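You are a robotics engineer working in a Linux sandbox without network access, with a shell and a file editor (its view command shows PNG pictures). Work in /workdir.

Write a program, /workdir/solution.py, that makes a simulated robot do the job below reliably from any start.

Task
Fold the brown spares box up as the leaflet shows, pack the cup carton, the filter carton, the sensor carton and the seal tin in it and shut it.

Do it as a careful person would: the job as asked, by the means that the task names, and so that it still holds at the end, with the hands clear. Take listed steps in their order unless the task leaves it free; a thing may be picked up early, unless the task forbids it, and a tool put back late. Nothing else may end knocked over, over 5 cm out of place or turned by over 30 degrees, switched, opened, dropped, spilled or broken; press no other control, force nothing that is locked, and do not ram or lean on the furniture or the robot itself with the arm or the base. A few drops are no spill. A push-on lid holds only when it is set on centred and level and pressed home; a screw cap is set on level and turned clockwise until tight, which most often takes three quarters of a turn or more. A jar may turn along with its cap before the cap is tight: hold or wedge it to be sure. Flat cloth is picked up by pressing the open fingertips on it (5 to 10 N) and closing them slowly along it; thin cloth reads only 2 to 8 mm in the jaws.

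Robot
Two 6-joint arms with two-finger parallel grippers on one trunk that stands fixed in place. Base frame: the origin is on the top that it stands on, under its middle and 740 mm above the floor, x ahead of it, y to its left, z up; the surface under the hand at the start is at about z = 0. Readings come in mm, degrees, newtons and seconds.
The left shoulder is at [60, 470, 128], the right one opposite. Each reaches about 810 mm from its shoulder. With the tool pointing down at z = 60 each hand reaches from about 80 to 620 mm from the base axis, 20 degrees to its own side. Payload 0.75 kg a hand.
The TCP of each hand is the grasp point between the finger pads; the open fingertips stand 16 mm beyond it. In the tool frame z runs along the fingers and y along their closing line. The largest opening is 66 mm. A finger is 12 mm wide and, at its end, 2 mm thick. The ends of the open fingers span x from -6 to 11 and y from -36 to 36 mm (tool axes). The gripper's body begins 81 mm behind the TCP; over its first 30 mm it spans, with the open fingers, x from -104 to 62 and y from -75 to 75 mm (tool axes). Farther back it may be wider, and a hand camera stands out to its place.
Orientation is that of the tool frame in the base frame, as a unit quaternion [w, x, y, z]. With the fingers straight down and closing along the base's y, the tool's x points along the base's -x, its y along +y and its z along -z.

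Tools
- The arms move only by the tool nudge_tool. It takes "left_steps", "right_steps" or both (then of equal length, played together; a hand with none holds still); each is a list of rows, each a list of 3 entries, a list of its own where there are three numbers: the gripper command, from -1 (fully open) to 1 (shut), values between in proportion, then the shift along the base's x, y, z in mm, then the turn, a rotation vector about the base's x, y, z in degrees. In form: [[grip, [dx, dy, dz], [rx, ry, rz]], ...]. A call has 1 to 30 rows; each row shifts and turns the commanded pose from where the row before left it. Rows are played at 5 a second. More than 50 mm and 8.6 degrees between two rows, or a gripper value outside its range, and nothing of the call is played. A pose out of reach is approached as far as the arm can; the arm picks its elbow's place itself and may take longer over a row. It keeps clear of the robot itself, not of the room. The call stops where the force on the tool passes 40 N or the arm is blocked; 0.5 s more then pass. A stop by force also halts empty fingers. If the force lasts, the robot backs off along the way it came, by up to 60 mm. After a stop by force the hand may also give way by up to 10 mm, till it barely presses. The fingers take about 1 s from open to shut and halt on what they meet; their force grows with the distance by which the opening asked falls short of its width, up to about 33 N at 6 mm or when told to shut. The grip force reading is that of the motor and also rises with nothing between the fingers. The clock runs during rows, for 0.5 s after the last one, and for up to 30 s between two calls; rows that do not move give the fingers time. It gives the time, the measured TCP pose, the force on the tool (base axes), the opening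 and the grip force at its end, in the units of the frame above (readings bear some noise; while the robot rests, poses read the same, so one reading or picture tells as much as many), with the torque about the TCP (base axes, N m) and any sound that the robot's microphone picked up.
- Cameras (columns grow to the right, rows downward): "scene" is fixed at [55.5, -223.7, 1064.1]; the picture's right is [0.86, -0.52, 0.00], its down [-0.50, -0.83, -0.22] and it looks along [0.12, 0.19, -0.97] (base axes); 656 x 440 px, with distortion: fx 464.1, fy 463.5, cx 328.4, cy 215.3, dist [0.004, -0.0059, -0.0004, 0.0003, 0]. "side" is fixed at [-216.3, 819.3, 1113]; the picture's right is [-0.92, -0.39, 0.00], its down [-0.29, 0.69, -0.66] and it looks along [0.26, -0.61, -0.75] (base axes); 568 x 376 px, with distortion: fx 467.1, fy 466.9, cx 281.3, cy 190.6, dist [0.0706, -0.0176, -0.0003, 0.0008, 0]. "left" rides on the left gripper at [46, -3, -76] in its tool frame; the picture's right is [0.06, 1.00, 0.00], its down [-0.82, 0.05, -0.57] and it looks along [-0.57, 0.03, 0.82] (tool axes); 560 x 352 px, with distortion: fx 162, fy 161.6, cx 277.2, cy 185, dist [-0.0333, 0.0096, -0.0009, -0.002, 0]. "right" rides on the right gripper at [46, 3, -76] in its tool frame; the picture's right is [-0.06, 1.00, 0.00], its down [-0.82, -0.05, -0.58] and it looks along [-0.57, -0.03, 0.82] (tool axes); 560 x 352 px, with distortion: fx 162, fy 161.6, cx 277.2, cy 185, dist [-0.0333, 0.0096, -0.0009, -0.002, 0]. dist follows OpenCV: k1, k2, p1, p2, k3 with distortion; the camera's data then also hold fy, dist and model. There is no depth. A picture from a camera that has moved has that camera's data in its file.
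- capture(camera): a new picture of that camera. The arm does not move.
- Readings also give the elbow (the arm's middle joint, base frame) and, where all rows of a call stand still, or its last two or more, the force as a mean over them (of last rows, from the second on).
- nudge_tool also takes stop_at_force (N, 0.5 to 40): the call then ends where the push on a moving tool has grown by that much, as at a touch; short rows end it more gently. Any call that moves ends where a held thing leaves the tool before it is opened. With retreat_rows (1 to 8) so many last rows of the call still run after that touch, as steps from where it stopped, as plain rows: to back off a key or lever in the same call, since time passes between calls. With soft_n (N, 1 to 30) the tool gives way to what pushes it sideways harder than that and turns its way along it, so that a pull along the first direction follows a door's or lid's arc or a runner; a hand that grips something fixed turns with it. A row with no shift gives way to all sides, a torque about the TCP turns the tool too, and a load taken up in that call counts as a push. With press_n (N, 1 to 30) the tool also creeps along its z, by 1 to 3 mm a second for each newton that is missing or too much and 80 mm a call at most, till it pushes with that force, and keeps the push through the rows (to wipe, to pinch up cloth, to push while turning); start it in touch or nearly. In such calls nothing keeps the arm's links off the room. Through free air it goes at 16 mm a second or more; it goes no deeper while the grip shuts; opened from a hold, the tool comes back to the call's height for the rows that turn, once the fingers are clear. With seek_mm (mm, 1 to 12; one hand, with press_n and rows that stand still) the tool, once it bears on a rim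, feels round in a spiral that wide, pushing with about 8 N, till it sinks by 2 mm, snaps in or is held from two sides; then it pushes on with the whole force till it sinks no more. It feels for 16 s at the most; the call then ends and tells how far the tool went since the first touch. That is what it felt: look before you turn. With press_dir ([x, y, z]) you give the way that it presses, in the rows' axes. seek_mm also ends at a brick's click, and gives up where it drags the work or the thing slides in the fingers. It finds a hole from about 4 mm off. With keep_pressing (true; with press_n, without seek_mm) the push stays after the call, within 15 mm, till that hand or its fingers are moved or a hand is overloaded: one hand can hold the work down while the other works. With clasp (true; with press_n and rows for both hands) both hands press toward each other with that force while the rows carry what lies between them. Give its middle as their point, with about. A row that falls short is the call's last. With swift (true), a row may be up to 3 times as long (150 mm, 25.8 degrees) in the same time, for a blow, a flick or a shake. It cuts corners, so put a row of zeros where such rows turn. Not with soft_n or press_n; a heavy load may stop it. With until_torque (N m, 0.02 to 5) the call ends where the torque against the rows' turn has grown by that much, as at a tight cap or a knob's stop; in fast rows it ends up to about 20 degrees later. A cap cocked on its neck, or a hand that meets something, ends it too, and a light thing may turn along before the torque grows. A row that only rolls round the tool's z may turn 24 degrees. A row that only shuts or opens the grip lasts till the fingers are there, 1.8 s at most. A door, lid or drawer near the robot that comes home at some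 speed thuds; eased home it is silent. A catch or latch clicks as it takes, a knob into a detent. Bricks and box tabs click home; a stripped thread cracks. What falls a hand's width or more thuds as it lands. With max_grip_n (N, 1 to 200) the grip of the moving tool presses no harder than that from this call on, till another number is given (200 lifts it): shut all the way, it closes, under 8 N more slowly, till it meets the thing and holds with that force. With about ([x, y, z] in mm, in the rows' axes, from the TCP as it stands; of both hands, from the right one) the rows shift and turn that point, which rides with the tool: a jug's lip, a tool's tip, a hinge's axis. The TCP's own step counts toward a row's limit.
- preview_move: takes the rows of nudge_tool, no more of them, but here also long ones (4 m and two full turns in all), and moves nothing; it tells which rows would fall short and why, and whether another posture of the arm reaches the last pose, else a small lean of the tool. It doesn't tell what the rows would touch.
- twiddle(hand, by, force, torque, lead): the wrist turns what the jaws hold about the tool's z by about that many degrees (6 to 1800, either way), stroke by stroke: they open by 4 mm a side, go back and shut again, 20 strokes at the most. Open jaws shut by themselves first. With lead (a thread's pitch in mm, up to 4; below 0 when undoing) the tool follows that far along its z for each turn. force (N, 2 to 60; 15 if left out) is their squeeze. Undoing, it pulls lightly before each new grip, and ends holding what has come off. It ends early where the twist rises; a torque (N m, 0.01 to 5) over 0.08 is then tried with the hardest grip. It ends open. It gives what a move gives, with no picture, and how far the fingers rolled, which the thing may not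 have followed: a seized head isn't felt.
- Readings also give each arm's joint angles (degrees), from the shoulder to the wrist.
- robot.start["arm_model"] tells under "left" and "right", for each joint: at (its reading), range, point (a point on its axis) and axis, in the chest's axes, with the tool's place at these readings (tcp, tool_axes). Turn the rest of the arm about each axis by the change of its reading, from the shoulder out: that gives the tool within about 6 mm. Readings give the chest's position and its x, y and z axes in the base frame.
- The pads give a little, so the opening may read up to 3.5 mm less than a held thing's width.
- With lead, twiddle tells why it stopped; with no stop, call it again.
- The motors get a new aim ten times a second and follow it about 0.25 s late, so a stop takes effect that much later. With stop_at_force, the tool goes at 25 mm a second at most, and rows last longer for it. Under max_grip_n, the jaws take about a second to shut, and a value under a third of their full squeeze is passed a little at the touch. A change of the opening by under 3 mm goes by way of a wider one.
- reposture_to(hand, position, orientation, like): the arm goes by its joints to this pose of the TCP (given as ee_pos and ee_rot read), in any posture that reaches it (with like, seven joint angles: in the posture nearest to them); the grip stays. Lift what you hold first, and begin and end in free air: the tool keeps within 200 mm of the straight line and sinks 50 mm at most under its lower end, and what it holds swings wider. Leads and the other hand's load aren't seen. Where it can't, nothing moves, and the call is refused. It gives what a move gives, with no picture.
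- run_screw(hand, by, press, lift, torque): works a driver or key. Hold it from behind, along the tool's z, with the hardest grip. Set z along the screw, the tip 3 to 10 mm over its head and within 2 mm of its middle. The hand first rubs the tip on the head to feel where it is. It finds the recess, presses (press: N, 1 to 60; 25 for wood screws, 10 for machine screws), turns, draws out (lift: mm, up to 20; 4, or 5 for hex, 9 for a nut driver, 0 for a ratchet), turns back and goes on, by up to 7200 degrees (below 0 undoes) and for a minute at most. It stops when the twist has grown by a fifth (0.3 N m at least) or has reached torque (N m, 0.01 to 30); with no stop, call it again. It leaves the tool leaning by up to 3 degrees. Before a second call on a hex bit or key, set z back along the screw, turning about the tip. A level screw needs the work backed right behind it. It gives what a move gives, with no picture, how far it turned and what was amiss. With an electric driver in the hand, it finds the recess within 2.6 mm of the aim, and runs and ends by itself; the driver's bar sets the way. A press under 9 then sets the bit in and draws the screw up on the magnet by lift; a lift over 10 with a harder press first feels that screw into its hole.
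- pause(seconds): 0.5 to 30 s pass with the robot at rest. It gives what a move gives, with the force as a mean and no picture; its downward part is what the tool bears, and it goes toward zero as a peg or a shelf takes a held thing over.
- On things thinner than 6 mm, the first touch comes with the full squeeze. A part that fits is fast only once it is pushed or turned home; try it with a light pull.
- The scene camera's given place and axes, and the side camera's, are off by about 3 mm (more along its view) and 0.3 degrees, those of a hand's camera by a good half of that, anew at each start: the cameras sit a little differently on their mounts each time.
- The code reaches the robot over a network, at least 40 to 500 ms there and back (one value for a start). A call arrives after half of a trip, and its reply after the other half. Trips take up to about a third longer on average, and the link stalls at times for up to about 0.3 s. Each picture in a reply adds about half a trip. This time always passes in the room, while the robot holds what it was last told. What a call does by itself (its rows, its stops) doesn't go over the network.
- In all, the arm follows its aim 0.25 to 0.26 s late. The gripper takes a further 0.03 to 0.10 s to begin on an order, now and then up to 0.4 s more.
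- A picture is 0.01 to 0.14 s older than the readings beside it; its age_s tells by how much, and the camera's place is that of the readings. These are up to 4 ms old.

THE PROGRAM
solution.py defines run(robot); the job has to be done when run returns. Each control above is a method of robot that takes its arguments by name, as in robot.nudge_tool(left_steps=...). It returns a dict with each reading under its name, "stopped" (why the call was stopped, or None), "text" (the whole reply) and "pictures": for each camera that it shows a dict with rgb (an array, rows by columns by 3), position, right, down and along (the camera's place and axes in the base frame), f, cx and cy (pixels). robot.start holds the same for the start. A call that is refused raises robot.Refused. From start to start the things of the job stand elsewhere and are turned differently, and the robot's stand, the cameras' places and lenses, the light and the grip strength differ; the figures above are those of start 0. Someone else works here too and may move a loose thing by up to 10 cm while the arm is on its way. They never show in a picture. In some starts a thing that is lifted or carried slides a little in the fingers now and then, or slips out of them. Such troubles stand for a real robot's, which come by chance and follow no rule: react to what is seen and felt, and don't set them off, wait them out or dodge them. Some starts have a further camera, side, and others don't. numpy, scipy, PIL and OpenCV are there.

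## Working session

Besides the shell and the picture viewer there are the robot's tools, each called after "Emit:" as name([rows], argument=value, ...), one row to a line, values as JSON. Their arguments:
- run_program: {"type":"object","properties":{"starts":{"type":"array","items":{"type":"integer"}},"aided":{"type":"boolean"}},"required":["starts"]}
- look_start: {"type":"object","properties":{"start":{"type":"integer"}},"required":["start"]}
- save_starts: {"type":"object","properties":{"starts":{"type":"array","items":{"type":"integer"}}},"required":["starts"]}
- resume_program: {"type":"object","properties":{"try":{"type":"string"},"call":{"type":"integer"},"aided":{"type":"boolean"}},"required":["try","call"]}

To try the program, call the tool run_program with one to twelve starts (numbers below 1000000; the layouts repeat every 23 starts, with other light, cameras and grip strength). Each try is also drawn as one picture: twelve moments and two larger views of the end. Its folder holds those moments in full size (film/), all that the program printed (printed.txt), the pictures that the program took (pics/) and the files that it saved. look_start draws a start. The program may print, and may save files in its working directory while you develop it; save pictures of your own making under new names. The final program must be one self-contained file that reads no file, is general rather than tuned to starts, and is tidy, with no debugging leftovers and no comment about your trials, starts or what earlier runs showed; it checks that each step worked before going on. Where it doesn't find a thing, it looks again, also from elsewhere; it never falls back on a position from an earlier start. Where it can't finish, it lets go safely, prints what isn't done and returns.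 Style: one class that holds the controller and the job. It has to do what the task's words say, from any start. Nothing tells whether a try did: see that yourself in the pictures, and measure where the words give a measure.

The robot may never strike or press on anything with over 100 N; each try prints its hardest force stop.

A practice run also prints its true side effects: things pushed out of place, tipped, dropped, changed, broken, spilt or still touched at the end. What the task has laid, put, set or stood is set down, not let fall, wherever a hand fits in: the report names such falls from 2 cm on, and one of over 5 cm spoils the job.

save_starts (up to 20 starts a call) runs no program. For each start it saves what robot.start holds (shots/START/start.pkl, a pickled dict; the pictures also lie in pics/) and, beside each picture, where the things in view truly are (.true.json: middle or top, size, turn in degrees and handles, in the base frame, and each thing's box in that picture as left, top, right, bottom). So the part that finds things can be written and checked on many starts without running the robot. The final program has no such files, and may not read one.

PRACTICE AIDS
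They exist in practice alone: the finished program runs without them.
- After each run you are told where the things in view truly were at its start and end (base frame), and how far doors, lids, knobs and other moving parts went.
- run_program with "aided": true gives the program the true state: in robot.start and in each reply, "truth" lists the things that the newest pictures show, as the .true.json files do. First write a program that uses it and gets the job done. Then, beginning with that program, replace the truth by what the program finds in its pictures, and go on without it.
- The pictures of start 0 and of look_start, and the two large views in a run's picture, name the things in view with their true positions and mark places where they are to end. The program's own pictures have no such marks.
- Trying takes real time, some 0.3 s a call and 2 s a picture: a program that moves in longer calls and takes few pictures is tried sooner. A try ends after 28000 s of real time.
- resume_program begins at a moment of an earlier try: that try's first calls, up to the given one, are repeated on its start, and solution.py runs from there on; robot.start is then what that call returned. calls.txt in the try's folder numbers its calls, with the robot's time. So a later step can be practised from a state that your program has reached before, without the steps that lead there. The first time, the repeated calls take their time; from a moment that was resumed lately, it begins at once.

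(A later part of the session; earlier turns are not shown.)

```bash
cd /workdir && ls && cmp solution.py tmp/solution_071.py && echo same && wc -l src/*.py && cat src/e_fold.py
```

```text
__pycache__
build.py
chk.py
dev.py
ed.py
events.py
exp1.py
hdr.py
kin.py
mk.py
mock.py
mockall.sh
pics
res.sh
runs
shots
show.py
solution.py
src
start0
tmp
tools.py
same
   157 src/a_head.py
   244 src/b_arm.py
   313 src/c_see.py
   115 src/c_zfind.py
   211 src/d_room.py
   145 src/d_zseat.py
   246 src/e_fold.py
   194 src/f_lid.py
   216 src/g_job.py
  1841 total

    # ------------------------------------------------------------------ folding

    def angle(self, name):
        return float(self.state[SLOT[name][0]])

    def assume(self, angles):
        for name, angle in angles.items():
            self.state[SLOT[name]] = angle

    def shaped(self, angles):
        """The state with the creases at these angles."""
        state = self.state.copy()
        for crease, angle in angles.items():
            state[SLOT[crease]] = angle
        return state

    def carried(self, name, stop, angles):
        """A stop given on the flat blank, taken along by a panel when the creases stand at these angles."""
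        shift, rotation = self.frames(self.shaped(angles), local=True)[name]
        return stop._replace(point=shift + rotation @ stop.point, rotation=rotation @ stop.rotation,
                             push=rotation @ stop.push)

    def insist(self, hand, stop, most=16.0):
        """Leads the command on until the fingertip has got to a stop against the card's spring."""
        lead = np.zeros(3)
        for _ in range(3):
            short = stop.point - self.fingertip(hand, stop.finger)
            if np.linalg.norm(short) > 1.5:
                lead += 0.9 * short
                lead *= min(1.0, most / np.linalg.norm(lead))
                self.move(hand, [stop._replace(point=stop.point + lead)], 4.0)

    def enter_slit(self, inner):
        """Feels for the slit beside a back ear with the inner finger, stepping it out by the jaws alone. Gives the stop at which it sank in."""
        s, opening, card = np.sign(inner.point[0]), inner.opening, CARD + 1.0
        places = np.arange(95.0, 104.0, 0.2)
        odds = np.exp(-np.square((places - 99.4) / 2.2))
        for count in range(10):
            above = inner._replace(point=np.array([inner.point[0] + s * (inner.opening - opening) / 2, inner.point[1], card + 6.0]), opening=opening)
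            self.move("left", [above] * 3 + [above._replace(point=above.point - [0.0, 0.0, 7.0], push=(0.0, 0.0, -7.0))], 3.0)
            tip = self.fingertip("left", inner.finger)
            self.log("  peck", tip, round(card, 1), self.width["left"])
            if count and tip[2] < card - 1.3:
                return inner._replace(point=np.array([*tip[:2], card - CARD - 1.0]), opening=opening, push=(0.0, 0.0, -6.0))
            card = card if count else tip[2]
            self.move("left", [above], 3.0)
            odds *= 1.0 - 0.95 * np.exp(-np.square((places - s * tip[0]) / 0.9))
            opening = np.clip(opening + 2.0 * (s * tip[0] - places[odds.argmax()]), 46.0, OPENING)
        raise Trouble("the finger did not find the slit beside the ear")

    def start_side(self, sign):
        """Pinches a side's back ear across its width and rolls the side up with it."""
        name, s = "side" + sign, float(sign + "1")

        def plan(closing):
            inner = Stop(np.array([94.0 * s, 95.0, 12.0]), lean(-5 * s, 0, [closing, 0, 0]), -closing * s, OPENING)
            held = Stop(np.array([121.2 * s, 95.0, -0.5]), lean(0, 0, [closing, 0, 0]), 0, 30.0)
            loose = Stop(np.array([124.0 * s, 95.0, 2.0]), held.rotation, 0, 52.0)
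            return ([inner._replace(point=inner.point + [0.0, 0.0, 35.0]), inner]
                    + [self.carried(name, held, {name: angle}) for angle in (10, 20, 30, 40, 48, 55)]
                    + [self.carried(name, loose._replace(point=loose.point + [0, 0, z]), {name: 55}) for z in (0, 8, 30)])

        stops = self.prepare("left", plan, [(1,), (-1,)], [(-20.0 * s, -20.0), (0.0, -40.0), (0.0, -60.0)])
        self.move("left", stops[1:2], free=True)
        down = self.enter_slit(stops[1])
        level = down._replace(rotation=turn([0, (5.0 + 0.8 * np.sin(2.0 * self.tries)) * s, 0]) @ down.rotation, opening=46.0)
        pinch = level._replace(point=down.point + [22.0 * s, 0.0, 0.4], finger=0, opening=30.0)
        self.move("left", [down._replace(opening=down.opening / 2 + 24.0), down._replace(opening=48.0), level] + [pinch] * 5, 3.0, max_grip_n=25)
        self.check_grip("left", "ear", 42.3)
        self.move("left", stops[2:8], 5.0)
        self.wait(3)
        self.move("left", stops[8:], max_grip_n=200)
        self.assume({name: 27.0})
        self.look("left", doubtful=[name])
        if self.angle(name) < 14.0:
            raise Trouble("the side did not come up")

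    def fold_side(self, sign):
        """Pushes a side far over the floor and holds it there, so that it springs back to upright."""
        name, s = "side" + sign, float(sign + "1")

        def plan(closing, v):
            def pushing(angle, lift=0.0):
                edge = self.carried(name, Stop(np.array([(144.7 if angle < 82 else 134.7) * s, v, 0.0]), np.eye(3), 0, 0), {name: angle}).point
                below = min(10.0, edge[2] - 2.0) * (angle < 82) * np.array([0.14 * s, 0.0, 1.0])
                return Stop(edge - below + [0.0, 0.0, lift], lean(8 * s, 10, [closing, 0, 0]), closing * s,
                            np.interp(angle, [30, 90], [OPENING, 24.0]))
            first = pushing(np.clip(self.angle(name), 20.0, 75.0))
            first = first._replace(point=first.point + [6.0 * s, 0.0, 0.0])
            return ([first._replace(point=first.point + [0.0, 0.0, 45.0]), first]
                    + [pushing(angle) for angle in (45, 60, 75, 90, 105, 120, 133, 145) if angle > self.angle(name)]
                    + [pushing(angle) for angle in (125, 105, 85, 72)] + [pushing(72, 40.0)])

        if self.angle(name) < 14.0:
            self.start_side(sign)
        stops = self.prepare("left", plan, list(product((1, -1), (25.0, 45.0))), [(-20.0 * s, -20.0), (0.0, -40.0), (0.0, -60.0)])
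        self.move("left", stops[1:2], 15.0, True)
        self.move("left", stops[2:-5], 5.0)
        self.insist("left", stops[-6])
        self.wait(6)
        self.move("left", stops[-5:], 10.0)
        self.assume({name: 85.0, "front ear" + sign: -8.0, "back ear" + sign: -8.0})
        self.loosen(**{f"{end} ear{sign}": [5.0] for end in ("front", "back")})
        self.look("left", doubtful=[name])
        if self.angle(name) < 76.0:
            raise Trouble("the side does not stay up")

    def twist(self, hand, name, stops, rest):
        """Pinches a panel at the third stop, takes it round to the tenth, holds it there and lets it spring back."""
        self.move(hand, stops[1:2], 15.0, True)
        self.move(hand, stops[2:3] * 4)
        self.check_grip(hand, name.strip("+-"))
        self.move(hand, stops[3:10], 9.0)
        self.wait(6)
        self.check_grip(hand, name.strip("+-"))
        self.move(hand, stops[10:], 12.0)
        self.assume({name: rest})
        self.loosen(**{name: [4.0]})

    def fold_ear(self, end, sign):
        """Pinches an ear of an upright side from above and twists it well past square."""
        name, side = f"{end} ear{sign}", "side" + sign
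        s, t = float(sign + "1"), 1.0 if end == "back" else -1.0
        hand = "left" if end == "back" else "right"

        def plan(ahead, closing, tilt):
            def at(angle, opening, out=0.0):
                rotation = aim([-s, -tilt * t, 0.0], np.array([0, 0, closing]))
                stop = Stop(np.array([(121.0 + out) * s, (100.5 - 10.0 * tilt) * t, 1.5]), rotation, 0, opening)
                return self.carried(name, stop, {name: angle, side: 88.0})
            now = self.angle(name)
            return ([at(now, 30.0 + ahead / 3, out)._replace(rotation=at(now + ahead, 0.0).rotation) for out in (50.0, 0.0)]
                    + [at(angle, 0.0) for angle in np.linspace(now + ahead, 138, 8)]
                    + [at(110, 0.0), at(82, 0.0), at(82, 18.0), at(82, 18.0, 50.0)])

        spots = [(u * s, -v * t) for u in (-55.0, 0.0) for v in (20.0, 55.0)] + [(0.0, -100.0 * t), (0.0, -150.0 * t)]
        self.twist(hand, name, self.prepare(hand, plan, list(product((0.0, 24.0, 36.0), (1, -1), (0.0, 0.2))), spots), 79.0)

    @staticmethod
    def tipped(stop, pivot, angle):
        """A stop turned about a line across the box that lies on the table at this y."""
        rotation, pivot = turn([angle, 0.0, 0.0]), np.array([0.0, pivot, 0.0])
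        return stop._replace(point=pivot + rotation @ (stop.point - pivot), rotation=rotation @ stop.rotation)

    def tip_box(self, hand, pivot, angle):
        """Pinches a side and tips the box by it. Setting it down again leaves the hand holding it on the table."""
        def plan(closing):
            pinch = Stop(np.array([96.5, 16.0, 25.0]), lean(0, -29 * SIGN[hand], [closing, 0, 0]), 0, 0.0)
            above = pinch._replace(point=pinch.point - 55.0 * pinch.rotation[:, 2], opening=30.0)
            return [above, pinch._replace(opening=30.0), pinch, self.tipped(pinch, pivot, angle)]

        stops = self.prepare(hand, plan, [(SIGN[hand],)])
        self.move(hand, stops[1:2], 15.0, True)
        self.move(hand, stops[2:3] * 4)
        self.check_grip(hand, "side")
        self.way_down[hand] = [stops[2], stops[2]._replace(push=(0.0, 0.0, -18.0))]
        self.move(hand, stops[3:], 8.0)
        self.check_grip(hand, "side")

    def front_plan(self, closing, bent):
        """One finger lifts the flat front from below, or the jaws straddle the bent one. That finger
        rolls the inner wall over while the other backs the front wall."""
        def at(front, over, reach, tilt, opening=None, push=(0.0, 0.0, 0.0), gap=0.0):
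            inner = max(min(over / 2, 12.0), over - 96.0)
            angles = {"front": front, "rim": over - inner, "inner": inner}
            tip = self.carried("inner", Stop(np.array([50.0, -126.7 - reach, 0.0]), np.eye(3), 0, 0.0), angles).point
            if opening is None:
                opening = ((turn([front, 0, 0]) @ (tip + [0.0, 73.0, 0.0]))[2] + gap) / np.sin(np.radians(front + tilt))
            return Stop(tip, lean(0, -tilt, [0, closing, 0]), closing, min(opening, 64.0), push)

        def shifted(stop, *shift):
            return stop._replace(point=stop.point + shift)

        rolling = [(89, 50, 37, 38, 64.0, (0, 2, -2)), (90, 85, 37, 36, None, (0, 3, -6)), (90, 108, 36, 24, None, (0, 3, -8)),
                   (89, 125, 34, 14, None, (0, -3, -9), 5.0), (89, 142, 33, 6, None, (0, -6, -7), 4.0), (89, 155, 33, 0, None, (0, -6, -3), 2.0)]
        if bent:
            front = min(self.angle("front"), 65.0)
            astride = at(front, min(self.angle("rim") + self.angle("inner"), 115.0), 33, 90.0 - front, 64.0)
            return ([shifted(astride, 0.0, -30.0, 45.0), shifted(astride, 0.0, -8.0, 12.0), astride]
                    + [at(angle, over, 30, 90.0 - angle, gap=1.0) for angle, over in np.linspace((front + 6.0, 116.0), (90.0, 130.0), 3)]
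                    + [at(*stage) for stage in rolling[-2:]])
        under = Stop(np.array([50.0, -150.0, 7.0]), lean(0, -38, [0, closing, 0]), closing, 0.0)
        return ([shifted(under, 0.0, -45.0, 40.0), shifted(under, 0.0, -15.0, 8.0), under]
                + [shifted(at(front, 22, 45.3, 38, 0.0), 0.0, 10.0, -24.0) for front in (22, 32, 42)]
                + [at(*stage) for stage in [(55, 16, 24, 38, 0.0), (70, 16, 31, 38, 20.0), (84, 18, 36, 38, 50.0)] + rolling])

    def fold_front(self):
        """Tips the blank up to get a finger under the front, then folds the front wall over the ears."""
        if self.clicks:
            return
        bent = self.angle("front") > 25.0 and self.angle("rim") + self.angle("inner") > 35.0
        self.withdraw("left")
        stops = self.prepare("right", self.front_plan, [(1, bent), (-1, bent)])
        self.tip_box("left", 292.0, 0.0 if bent else -9.0)
        self.move("right", stops[1:3], 10.0, True)
        self.set_down("left")
        self.move("right", stops[3:6], 6.0)
        if not bent:
            self.assume({"front": 42.0, "rim": 11.0, "inner": 10.0, "side+": 89.0})
            self.look("right", doubtful=["front"])
        if self.angle("front") < 25.0:
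            raise Trouble("the finger did not get under the front")
        self.assume({"front": 52.0, "rim": 46.0, "inner": 38.0})
        for stop in stops[6:]:
            self.move("right", [stop], 6.0)
        self.relax("right")
        self.release("left", 20.0)
        self.withdraw("left")
        self.lock_front(stops[0].finger)
        self.assume({"front": 89.5, "rim": 82.0, "inner": 97.0, "side-": 89.0, "front ear+": 90.0, "front ear-": 90.0})
        self.move("right", [self.here("right", OPENING)._replace(point=self.fingertip("right") + [0.0, -25.0, 25.0])], 15.0, True)
        self.withdraw("left")
        self.loosen(box=[6.0, 6.0, 3.0])
        self.look("right")

    def lock_front(self, closing):
        """Squeezes the inner wall to the front wall, so that its tabs slide to their slots, then strokes and presses them in.
        The sprung wall clings to jaws that shift their grip, so the other hand holds the box down for that."""
        def at(opening, height, push=0.0, tilt=0.0):
            point = np.array([u, outer + max(opening, 9.0) / 2, height])
            return Stop(point, lean(0, tilt, [0, closing, 0]), 0, opening, (0.0, 0.0, push))

        u, outer, _ = self.fingertip("right", -closing)
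        for height, squeeze in ((13.0, 11), (22.0, 11), (7.0, 15), (24.0, 19)):
            self.move("right", [at(self.grip["right"], height)], 3.0, max_grip_n=200)
            openings = np.arange(self.grip["right"] - 4.0, 3.0, -4.0).repeat(2)
            self.move("right", [at(opening, height) for opening in (*openings, 0.0, 0.0, 0.0, 0.0)])
            for _ in range(3):
                if self.width["right"] > 10.5:
                    self.move("right", [at(0.0, height + 2.0, 3.0, -12.0), at(0.0, height)], 3.0)
            if self.width["right"] < 12.0:
                self.check_grip("right", "folded front wall", 8.0)
                outer = self.fingertip("right", -closing)[1]
                self.move("right", [at(0.0, height)] * 5, max_grip_n=squeeze)
                self.move("right", [at(0.0, height - 3.5, -11.0)] * 2, 2.0)
            if not self.clicks and "left" not in self.holding:
                self.hold("left", self.choose("right", {closing: [at(15.0, 100.0), at(15.0, 7.0)]}, [(0.0, 40.0)], [{}])[1], 15.0)
                self.relax("left")
            self.move("right", [self.here("right", self.width["right"] + (9.0 if self.clicks else 6.0))] * 3)
            if self.clicks:
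                break
        self.move("right", [self.here("right", self.grip["right"])._replace(point=at(4.0, 62.0).point)] + [at(4.0, 62.0)] * 2, 8.0, max_grip_n=200)
        self.move("right", [at(4.0, 51.0)] + [at(4.0, 50.5, -10.0)] * 2 + [at(4.0, 62.0)], 3.0)
        if not self.clicks:
            raise Trouble("the tabs of the inner wall did not click")
```

```bash
cd /workdir && cat src/a_head.py src/d_room.py
```

```text
"""Folds the brown spares box as its leaflet shows, packs the four spares in it and shuts it.

Everything is worked out in a frame in which the lid of the flat blank points to the left arm;
where it points to the right arm, readings, pictures and commands are mirrored.
Box frame: origin under the middle of the floor, x across the box, y toward the lid, z up.
"""
import re
from collections import namedtuple
from contextlib import suppress
from itertools import product

import cv2
import numpy as np
from scipy.ndimage import map_coordinates
from scipy.spatial.distance import cdist
from scipy.spatial.transform import Rotation

HANDS = ("left", "right")
OTHER = {"left": "right", "right": "left"}
SIGN = {"left": -1, "right": 1}
MIRROR = np.diag([1.0, -1.0, 1.0])
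FLANGE = np.array([[0.0, 0.0, 1.0], [0.0, 1.0, 0.0], [-1.0, 0.0, 0.0]])
LIMITS = np.radians([[-170, 170], [-50, 66], [24, 174], [-170, 170], [14, 122], [-170, 170]])
ENDS = np.radians([[-173, 173], [-100, 68.5], [5, 176.5], [-173, 173], [-100, 124.5], [-173, 173]])
UPRIGHT = np.radians([0.0, 0.0, 90.0, 0.0, 80.0, 0.0])
REST = np.radians([52.0, -6.0, 84.0, 0.0, 95.0, 0.0])
OPENING = 66.0
TIP = np.array([3.4, 0.0, 16.0])
STIFFNESS = np.array([115.0, 360.0, 290.0, 60.0, 140.0, 30.0])
LAG = np.array([[0.2, -0.05, 0.2, 0.2, 0.2, 0.25], [-0.2, -0.75, -0.95, -0.2, -0.4, -0.1]])

# Balls (x, y, z, radius) in the tool frame that enclose a finger, from its inner face, and the rest of the hand.
FINGER = np.array([[3, 2, 11, 5], [2, 4, 0, 9], [0, 9, -20, 14], [0, 15, -42, 21], [0, 16, -64, 23]], float)
PALM = np.array([[x, y, -92, 22] for x in (-22, 17) for y in (-57, -20, 20, 57)]
                + [[50, 0, -84, 16], [-60, 0, -118, 30], [-95, 0, -124, 32]]
                + [[0, 0, z, 40] for z in (-130, -165, -200)], float)
CARD = 3.0
TABLE = np.array([175.0, 184.0, 168.0])
SPARES = {"cup carton": (56.0, 38.0, 22.0), "filter carton": (54.0, 34.0, 20.0),
          "sensor carton": (52.0, 32.0, 20.0), "seal tin": (42.0, 42.0, 19.0)}
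BERTHS = {"cup carton": (38.0, 29.0), "filter carton": (-37.0, 30.0), "sensor carton": (38.0, -21.0), "seal tin": (-39.0, -21.0)}
TRAY = 4.0
# The figures on either half of the leaflet: distance from its middle line and from its foot, width, height.
FIGURES = [(101.0, 48.0, 92.0, 68.0)] + [(x, y, 70.0, 50.0) for x in (51.0, 152.0) for y in (137.0, 225.0)]
TRIES = 5
LEANS = [(closing, across) for across in (0, 8, 16) for closing in (-1, 1)]

# stage of the work: (best pose of the box, the yaws that it may have)
SEATS = {"flat": ((205.0, 95.0, 0.0), range(-4, 11, 2)), "lid": ((195.0, 0.0, 3.0), range(1, 6))}

# name: (parent, first end of the crease, second end, the rest of the outline), all on the flat blank.
# Going from the first end to the second, the panel lies to the left, so a positive turn lifts it.
PANELS = {
    "floor": (None, (-96.5, -71.5), (96.5, -71.5), [(96.5, 71.5), (-96.5, 71.5)]),
    "front": ("floor", (97.0, -71.5), (-97.0, -71.5), [(-97.0, -120.0), (97.0, -120.0)]),
    "rim": ("front", (93.5, -120.0), (-93.5, -120.0), [(-93.2, -126.7), (93.2, -126.7)]),
    "inner": ("rim", (93.2, -126.7), (-93.2, -126.7), [(-90.5, -172.0), (90.5, -172.0)]),
    "back": ("floor", (-96.0, 71.5), (96.0, 71.5), [(96.0, 119.5), (-96.0, 119.5)]),
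    "lid": ("back", (-92.0, 119.5), (92.0, 119.5), [(92.0, 252.8), (-92.0, 252.8)]),
    "flap": ("lid", (-87.0, 252.8), (87.0, 252.8), [(75.0, 292.5), (-75.0, 292.5)]),
    "side+": ("floor", (96.5, 68.5), (96.5, -68.5), [(144.7, -68.5), (144.7, 68.5)]),
    "front ear+": ("side+", (142.3, -68.5), (100.0, -68.5), [(100.0, -128.3), (132.5, -128.3), (142.3, -107.0)]),
    "back ear+": ("side+", (100.0, 68.5), (142.3, 68.5), [(142.3, 103.0), (133.5, 123.5), (100.0, 123.5)]),
    "wing+": ("lid", (92.0, 244.5), (92.0, 125.5),
              [(101.0, 128.5), (112.0, 139.0), (123.0, 153.0), (132.5, 168.0), (132.5, 229.5)]),
}
PANELS.update({
    name[:-1] + "-": (parent.replace("+", "-"), (-b[0], b[1]), (-a[0], a[1]), [(-x, y) for x, y in rest[::-1]])
    for name, (parent, a, b, rest) in PANELS.items() if name.endswith("+")})
CREASES = [name for name in PANELS if name != "floor"]

# Layout of the estimated state. An arm: joint offsets, shift and turn of its foot, sag of three
# joints, shift and turn of its camera. A fixed camera: shift and turn. The box: x, y, yaw. (mm, degrees)
SPREAD = {
    "left": [1.0, 1.0, 1.0, 3.0, 2.0, 2.0, 3.0, 3.0, 1.5, 0.4, 0.4, 0.2, 0.3, 0.4, 0.2, 2.0, 1.6, 2.2, 0.2, 0.2, 0.2],
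    "scene": [3.0, 3.0, 5.0, 0.35, 0.35, 0.35],
    "box": [100.0, 100.0, 30.0],
}
SPREAD.update(right=SPREAD["left"], side=SPREAD["scene"], **{name: [0.3] for name in CREASES})
WANDER = [0.3] * 6 + [1.0] * 3 + [0.0] * 12
SLOT = {}
for _name, _spread in SPREAD.items():
    _first = sum(len(v) for v in SLOT.values())
    SLOT[_name] = np.arange(_first, _first + len(_spread))


def turn(vector):
    """Rotation matrix of a rotation vector in degrees."""
    return cv2.Rodrigues(np.radians(np.asarray(vector, float)))[0]


def turn_of(matrix):
    """Rotation vector in degrees of a rotation matrix."""
    return Rotation.from_matrix(matrix).as_rotvec(degrees=True)


def about(axis, angle):
    """Rotation matrix about the x, y or z axis (0, 1, 2) by an angle in radians."""
    c, s = np.cos(angle), np.sin(angle)
    if axis == 0:
        return np.array([[1, 0, 0], [0, c, -s], [0, s, c]])
    if axis == 1:
        return np.array([[c, 0, s], [0, 1, 0], [-s, 0, c]])
    return np.array([[c, -s, 0], [s, c, 0], [0, 0, 1]])


def unit(vector):
    vector = np.asarray(vector, float)
    return vector / (np.linalg.norm(vector, axis=-1, keepdims=True) + 1e-12)


def aim(along, closing):
    """Tool orientation with the fingers along one direction and their closing line nearest another."""
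    z = unit(along)
    y = unit(closing - np.dot(closing, z) * z)
    return np.array([np.cross(y, z), y, z]).T


def lean(across, along, closing):
    """Orientation of a tool that points down, its body leaning toward +x and +y by these angles."""
    return aim([-np.tan(np.radians(across)), -np.tan(np.radians(along)), -1.0], np.asarray(closing, float))


Stop = namedtuple("Stop", "point rotation finger opening push", defaults=[(0.0, 0.0, 0.0)])
Spare = namedtuple("Spare", "middle yaw size")
Leaflet = namedtuple("Leaflet", "share foot yaw pose")


class Trouble(Exception):
    """A step that cannot be carried out."""


class BoxJob:
    """The controller of both arms, the estimate of where everything is, and the job itself."""

    def __init__(self, robot):
        self.robot = robot
        self.mirrored = False
        spread = np.concatenate([SPREAD[name] for name in SLOT])
        self.state = np.zeros(len(spread))
        self.cover = np.diag(spread ** 2)
        self.joints, self.width, self.force = {}, {}, {}
        self.order, self.goal, self.adrift = {}, {}, set()
        self.grip = {hand: OPENING for hand in HANDS}
        self.way = {hand: np.zeros(6) for hand in HANDS}
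        self.lead = {hand: np.zeros(6) for hand in HANDS}
        self.lag = {hand: LAG.copy() for hand in HANDS}
        self.pushing = {hand: np.zeros(3) for hand in HANDS}
        self.clicks = 0
        self.holding, self.way_down = {}, {}
        self.tries = 0
        self.colours = {}
        self.leaflet = None
        self.spares, self.packed = {}, set()
        self.fixed = [name for name in ("scene", "side") if name in robot.start["pictures"]]
        self.edges = self.edge_points()
        self.read(robot.start)

    # ------------------------------------------------------------------ room to move

    def balls(self, hand, q, opening):
        """Middles and radii of balls that enclose a hand and its arm, the fingers' first."""
        position, rotation = self.tool(hand, q)
        shoulder, elbow, wrist = self.chain(hand, q)[2][1:4]
        own = self.hand_balls(opening)
        crank = shoulder + about(2, SIGN[hand] * q[0]) @ about(1, q[1]) @ [0.0, 0.0, 300.0]
        links = np.vstack([np.linspace(wrist, elbow, 7)[1:], np.linspace(crank, shoulder, 5)[:-1]])
        return np.vstack([position + own[:, :3] @ rotation.T, links]), np.concatenate([own[:, 3], np.full(len(links), 36.0)])

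    @staticmethod
    def apart(one, other):
        """Least distance between the balls of the two arms, less what the robot itself keeps between them."""
        return (cdist(one[0], other[0]) - one[1][:, None] - other[1]).min() - 8.0

    def off_card(self, balls, frames):
        """Least distance of balls from these panels of the box."""
        least = np.inf
        for name, (shift, rotation) in frames.items():
            local, corners = (balls[0] - shift) @ rotation, self.outline(name)
            sides = np.roll(corners, -1, 0) - corners
            beside = ((local[:, None, :2] - corners) * unit(sides[:, ::-1] * [1, -1])).sum(2).max(1)
            above = np.abs(local[:, 2] - CARD / 2) - CARD / 2
            least = min(least, (np.hypot(np.maximum(beside, 0.0), np.maximum(above, 0.0)) - balls[1]).min())
        return least

    def off_leaflet(self, points):
        """How far each of these points is from the leaflet."""
        if self.leaflet is None:
            return np.full(len(points), np.inf)
        local = (points - self.leaflet.foot) @ self.leaflet.pose
        return np.linalg.norm(local - np.clip(local, [-210.0, 0.0, -200.0], [210.0, 305.0, 0.0]), axis=1)

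    def off_room(self, balls):
        """Least distance of an arm's balls from the wall, the camera's pole, the leaflet and, but for the fingers, the table and the spares."""
        middles, radii = balls
        pole = np.hypot(middles[:, 0], middles[:, 1])
        gaps = [590.0 + middles[:, 1], pole - 22.0, self.off_leaflet(middles),
                np.hypot(np.maximum(pole - 48.0, 0.0), np.maximum(middles[:, 2] - 35.0, 0.0))]
        below = [middles[:, 2]] + [np.hypot(np.maximum(np.linalg.norm(middles[:, :2] - middle, axis=1) - 32.0, 0.0),
                                            np.maximum(middles[:, 2] - 26.0, 0.0)) for middle, *_ in self.spares.values()]
        return min((np.min(gaps, 0) - radii).min(), (np.min(below, 0) - radii)[2 * len(FINGER):].min())

    def posture(self, hand, stop, anyway=False, near=UPRIGHT):
        """Joint readings for a stop; where it is out of reach None, unless they are wanted anyway."""
        position, rotation = self.place(*stop[:4])
        q = self.solve(hand, position, rotation, near)
        return q if anyway or self.within_reach(q) and np.linalg.norm(self.tool(hand, q)[0] - position) < 0.5 else None

    def swept(self, hand, stops):
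        """The arm's balls at each of these stops and the room that it keeps; none where they cannot be reached one from the other."""
        swept, room, q = [], np.inf, None
        for stop in stops:
            before, q = q, self.posture(hand, stop, near=UPRIGHT if q is None else q)
            if q is None or before is not None and np.abs(q - before).max() > 2.5:
                return [], -np.inf
            swept.append(self.balls(hand, q, stop.opening))
            room = min(room, self.off_room(swept[-1]), 2.0 * np.degrees(ENDS[5, 1] - np.abs(q[[3, 5]]).max()))
        return swept, room

    def travel(self, hand, q, opening=None):
        """Takes an arm to these joint readings by the shortest of a few ways that is clear of everything."""
        if hand in self.adrift:
            with suppress(self.robot.Refused):
                self.reposture(hand, self.at_ease(hand))
        opening = self.grip[hand] if opening is None else opening
        other, frames = self.balls(OTHER[hand], self.joints[OTHER[hand]], self.width[OTHER[hand]]), self.frames()

        def room(posture):
            balls = self.balls(hand, posture, opening)
            return min(self.apart(balls, other), self.off_room(balls), self.off_card(balls, frames), balls[0][:, 2].min())

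        def moved(posture, back, shift):
            position, rotation = self.chain(hand, posture)[:2]
            return self.inverse(hand, position - back * rotation[:, 2] + shift, rotation, posture)

        start, chance = self.goal[hand], np.random.default_rng(0)
        ways = [[]] + [[moved(start, a, [0, 0, b]), moved(q, c, [0, 0, d])] for a, b, c, d in (
            (0, 40, 0, 40), (0, 0, 80, 0), (80, 0, 0, 0), (0, 90, 0, 0), (0, 0, 0, 90), (60, 0, 80, 0), (0, 90, 0, 90), (0, 150, 0, 150))]
        for count in range(150):
            ends = [moved(end, chance.uniform(0, 120), chance.uniform([-70, -70, 0], [70, 70, 120])) for end in (start, q)]
            middle = np.append(REST[:3], ends[count % 2][3:]) + chance.normal(0.0, 0.15, 6)
            ways.append([ends[0], middle, ends[1]] if count % 3 == 2 else ends)
        wanted, best = min(18.0, room(start) - 1.0, room(q) - 1.0), (-np.inf, None)
        ends_clear = self.within_reach(start) and self.within_reach(q)
        for way in filter(lambda way: all(map(self.within_reach, way)), ways):
            legs, least = list(zip([start] + way, way + [q])), np.inf
            for posture in chance.permutation([a + (b - a) * share for a, b in legs for share in
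                                               np.linspace(0.0, 1.0, int(np.abs(b - a) @ [22, 22, 22, 8, 8, 5]) + 2)]):
                least = min(least, room(posture) if posture[2] < 2.2 or self.within_reach(posture) or not ends_clear else -20.0)
                if least <= best[0]:
                    break
            best = max(best, (least, legs), key=lambda entry: entry[0])
            if least >= wanted:
                break
        if best[0] < min(room(start) - 1.0, -3.0):
            raise Trouble(f"no clear way for the {self.real(hand)} arm")
        self.pushing[hand] = np.zeros(3)
        self.play({hand: [(posture, opening, np.zeros(3)) for a, b in best[1] for posture in self.swing(hand, a, b)]}, True)

    # ------------------------------------------------------------------ holding the box down

    def let_go(self, hand):
        """Takes a hand off the card that it holds down."""
        if hand in self.holding:
            stop = self.holding.pop(hand)
            stop = stop._replace(point=self.fingertip(hand))
            self.move(hand, [stop, stop._replace(point=stop.point + [0.0, 0.0, 8.0])], 4.0)
            self.move(hand, [stop._replace(point=stop.point + [0.0, 0.0, 8.0] - 55.0 * stop.rotation[:, 2])], 25.0, True)

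    def set_down(self, hand):
        """Puts back on the table what a hand has lifted, if it still has hold of it."""
        stops = self.way_down.pop(hand, None)
        if stops and self.gripping(hand):
            self.move(hand, stops, 6.0)

    def gripping(self, hand):
        return self.width[hand] > self.grip[hand] + 0.6

    def release(self, hand, opening=30.0):
        """Opens the fingers where they are and draws them back."""
        self.relax(hand)
        stop = self.here(hand, opening)
        self.move(hand, [stop, stop], max_grip_n=200)
        self.move(hand, [stop._replace(point=stop.point - 55.0 * stop.rotation[:, 2])], 20.0, True)

    def withdraw(self, hand, waist=52.0):
        self.let_go(hand)
        self.travel(hand, np.array([np.radians(waist), *REST[1:5], np.clip(self.goal[hand][5], -1.6, 1.6)]))

    def off_shapes(self, balls, shapes):
        """Least distance of an arm, but for its fingertips, from the walls of the box in each of these shapes."""
        keep = np.arange(len(balls[1])) % len(FINGER) + np.arange(len(balls[1])) // (2 * len(FINGER)) * 9 > 0
        walls = [{name: frame for name, frame in self.frames(self.shaped(shape)).items() if frame[1][2, 2] < 0.99} for shape in shapes]
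        return min(self.off_card((balls[0][keep], balls[1][keep]), frames) for frames in walls)

    def homeward(self, hand, spot, tilt, swing, roll):
        """Orientation of a tool over a spot whose body leans toward the arm's foot, or by the swing to one side of it."""
        origin, yaw = self.box_pose()
        home = yaw.T @ ([60.0, -470.0 * SIGN[hand], 0.0] - origin)
        bearing = np.degrees(np.arctan2(home[1] - spot[1], home[0] - spot[0]))
        return turn([0, 0, bearing + swing]) @ turn([0, tilt, 0]) @ turn([0, 0, roll - swing]) @ turn([180, 0, 0])

    def holds(self, hand, spots, shapes):
        """Ways in which a hand can press on one of these spots with its shut fingers: (stop, balls, room)."""
        found, flat = [], {name: frame for name, frame in self.frames(local=True).items() if frame[1][2, 2] > 0.99}
        spots = [spot for spot in spots if self.off_card((np.array([[*spot, CARD]]), np.zeros(1)), flat) < 3.0]
        for spot, tilt, swing, roll in product(spots, (15, 25, 35), (0, -40, 40), (0, -45, 45, -90, 90, -135, 135)):
            stop = Stop(np.array([*spot, CARD + 0.1 * tilt]), self.homeward(hand, spot, tilt, swing, roll), 0, 0.0)
            swept, room = self.swept(hand, [stop._replace(point=stop.point - 60.0 * stop.rotation[:, 2]), stop])
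            if swept:
                found.append((stop, swept[1], min(room, self.off_shapes(swept[0], [{}]), self.off_shapes(swept[1], shapes))))
        return found

    def choose(self, hand, plans, spots, shapes):
        """The key of the first plan with ample room, else of that with the most, and the other hand's hold for it if it needs a new one."""
        helper, options = OTHER[hand], []
        for key, plan in plans.items():
            swept, room = self.swept(hand, plan)
            if swept:
                room = min(room, 3.0 * self.off_card(swept[0], self.frames()))
                options.append((key, tuple(map(np.concatenate, zip(*swept))), room))

        def best(holds):
            return max(((min(room, hold_room, self.apart(balls, hold_balls), 20.0) - 2.0 * np.log1p(rank), key, stop)
                        for rank, (key, balls, room) in enumerate(options) for stop, hold_balls, hold_room in holds),
                       key=lambda entry: entry[0], default=(-np.inf, None, None))

        room, key, stop = best([(None, self.balls(helper, self.joints[helper], self.width[helper]), np.inf)])
        holding = helper in self.holding and self.force[helper][2] > 9.0
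        if spots and not (holding and room > 8.0 and cdist([self.fingertip(helper)[:2]], spots).min() < 12.0):
            room, key, stop = best(self.holds(helper, spots, shapes))
        self.log("choose", hand, np.round(room), key, stop and stop.point[:2])
        if room < -5.0:
            raise Trouble(f"the {self.real(hand)} hand has no room for its work")
        return key, stop

    def hold(self, hand, stop, force=22.0):
        """Presses the card down with the shut fingers and stays there."""
        self.let_go(hand)
        self.travel(hand, self.posture(hand, stop._replace(point=stop.point - 60.0 * stop.rotation[:, 2]), True), 0.0)
        self.move(hand, [stop._replace(point=stop.point + [0.0, 0.0, 8.0])], 20.0)
        self.move(hand, [stop, stop._replace(push=(0.0, 0.0, -force))], 4.0)
        self.holding[hand] = stop

    def approach(self, hand, plan, options=((1,), (-1,)), spots=(), shapes=({},)):
        """Picks among a plan's options, has the other hand hold the card down at one of the spots, goes to
        the plan's start and looks from there. Gives the option."""
        if spots:
            self.make_room(hand, [plan(*option) for option in options])
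        option, hold = self.choose(hand, {option: plan(*option) for option in options}, spots, shapes)
        if hold:
            self.withdraw(hand)
            self.hold(OTHER[hand], hold)
        self.let_go(hand)
        first = plan(*option)[0]
        self.travel(hand, self.posture(hand, first, True), first.opening)
        if self.look(hand) > 25.0:
            raise Trouble("the box has moved")
        return option

    def prepare(self, hand, plan, *choices):
        """Approaches a plan and gives its stops for what was seen from there."""
        return plan(*self.approach(hand, plan, *choices))

    def check_grip(self, hand, what, width=CARD):
        """Makes sure that the jaws hold something of this width."""
        if not max(width - 4.5, 0.6) < self.width[hand] < width + 4.0:
            raise Trouble(f"the {self.real(hand)} hand does not hold the {what}")
```

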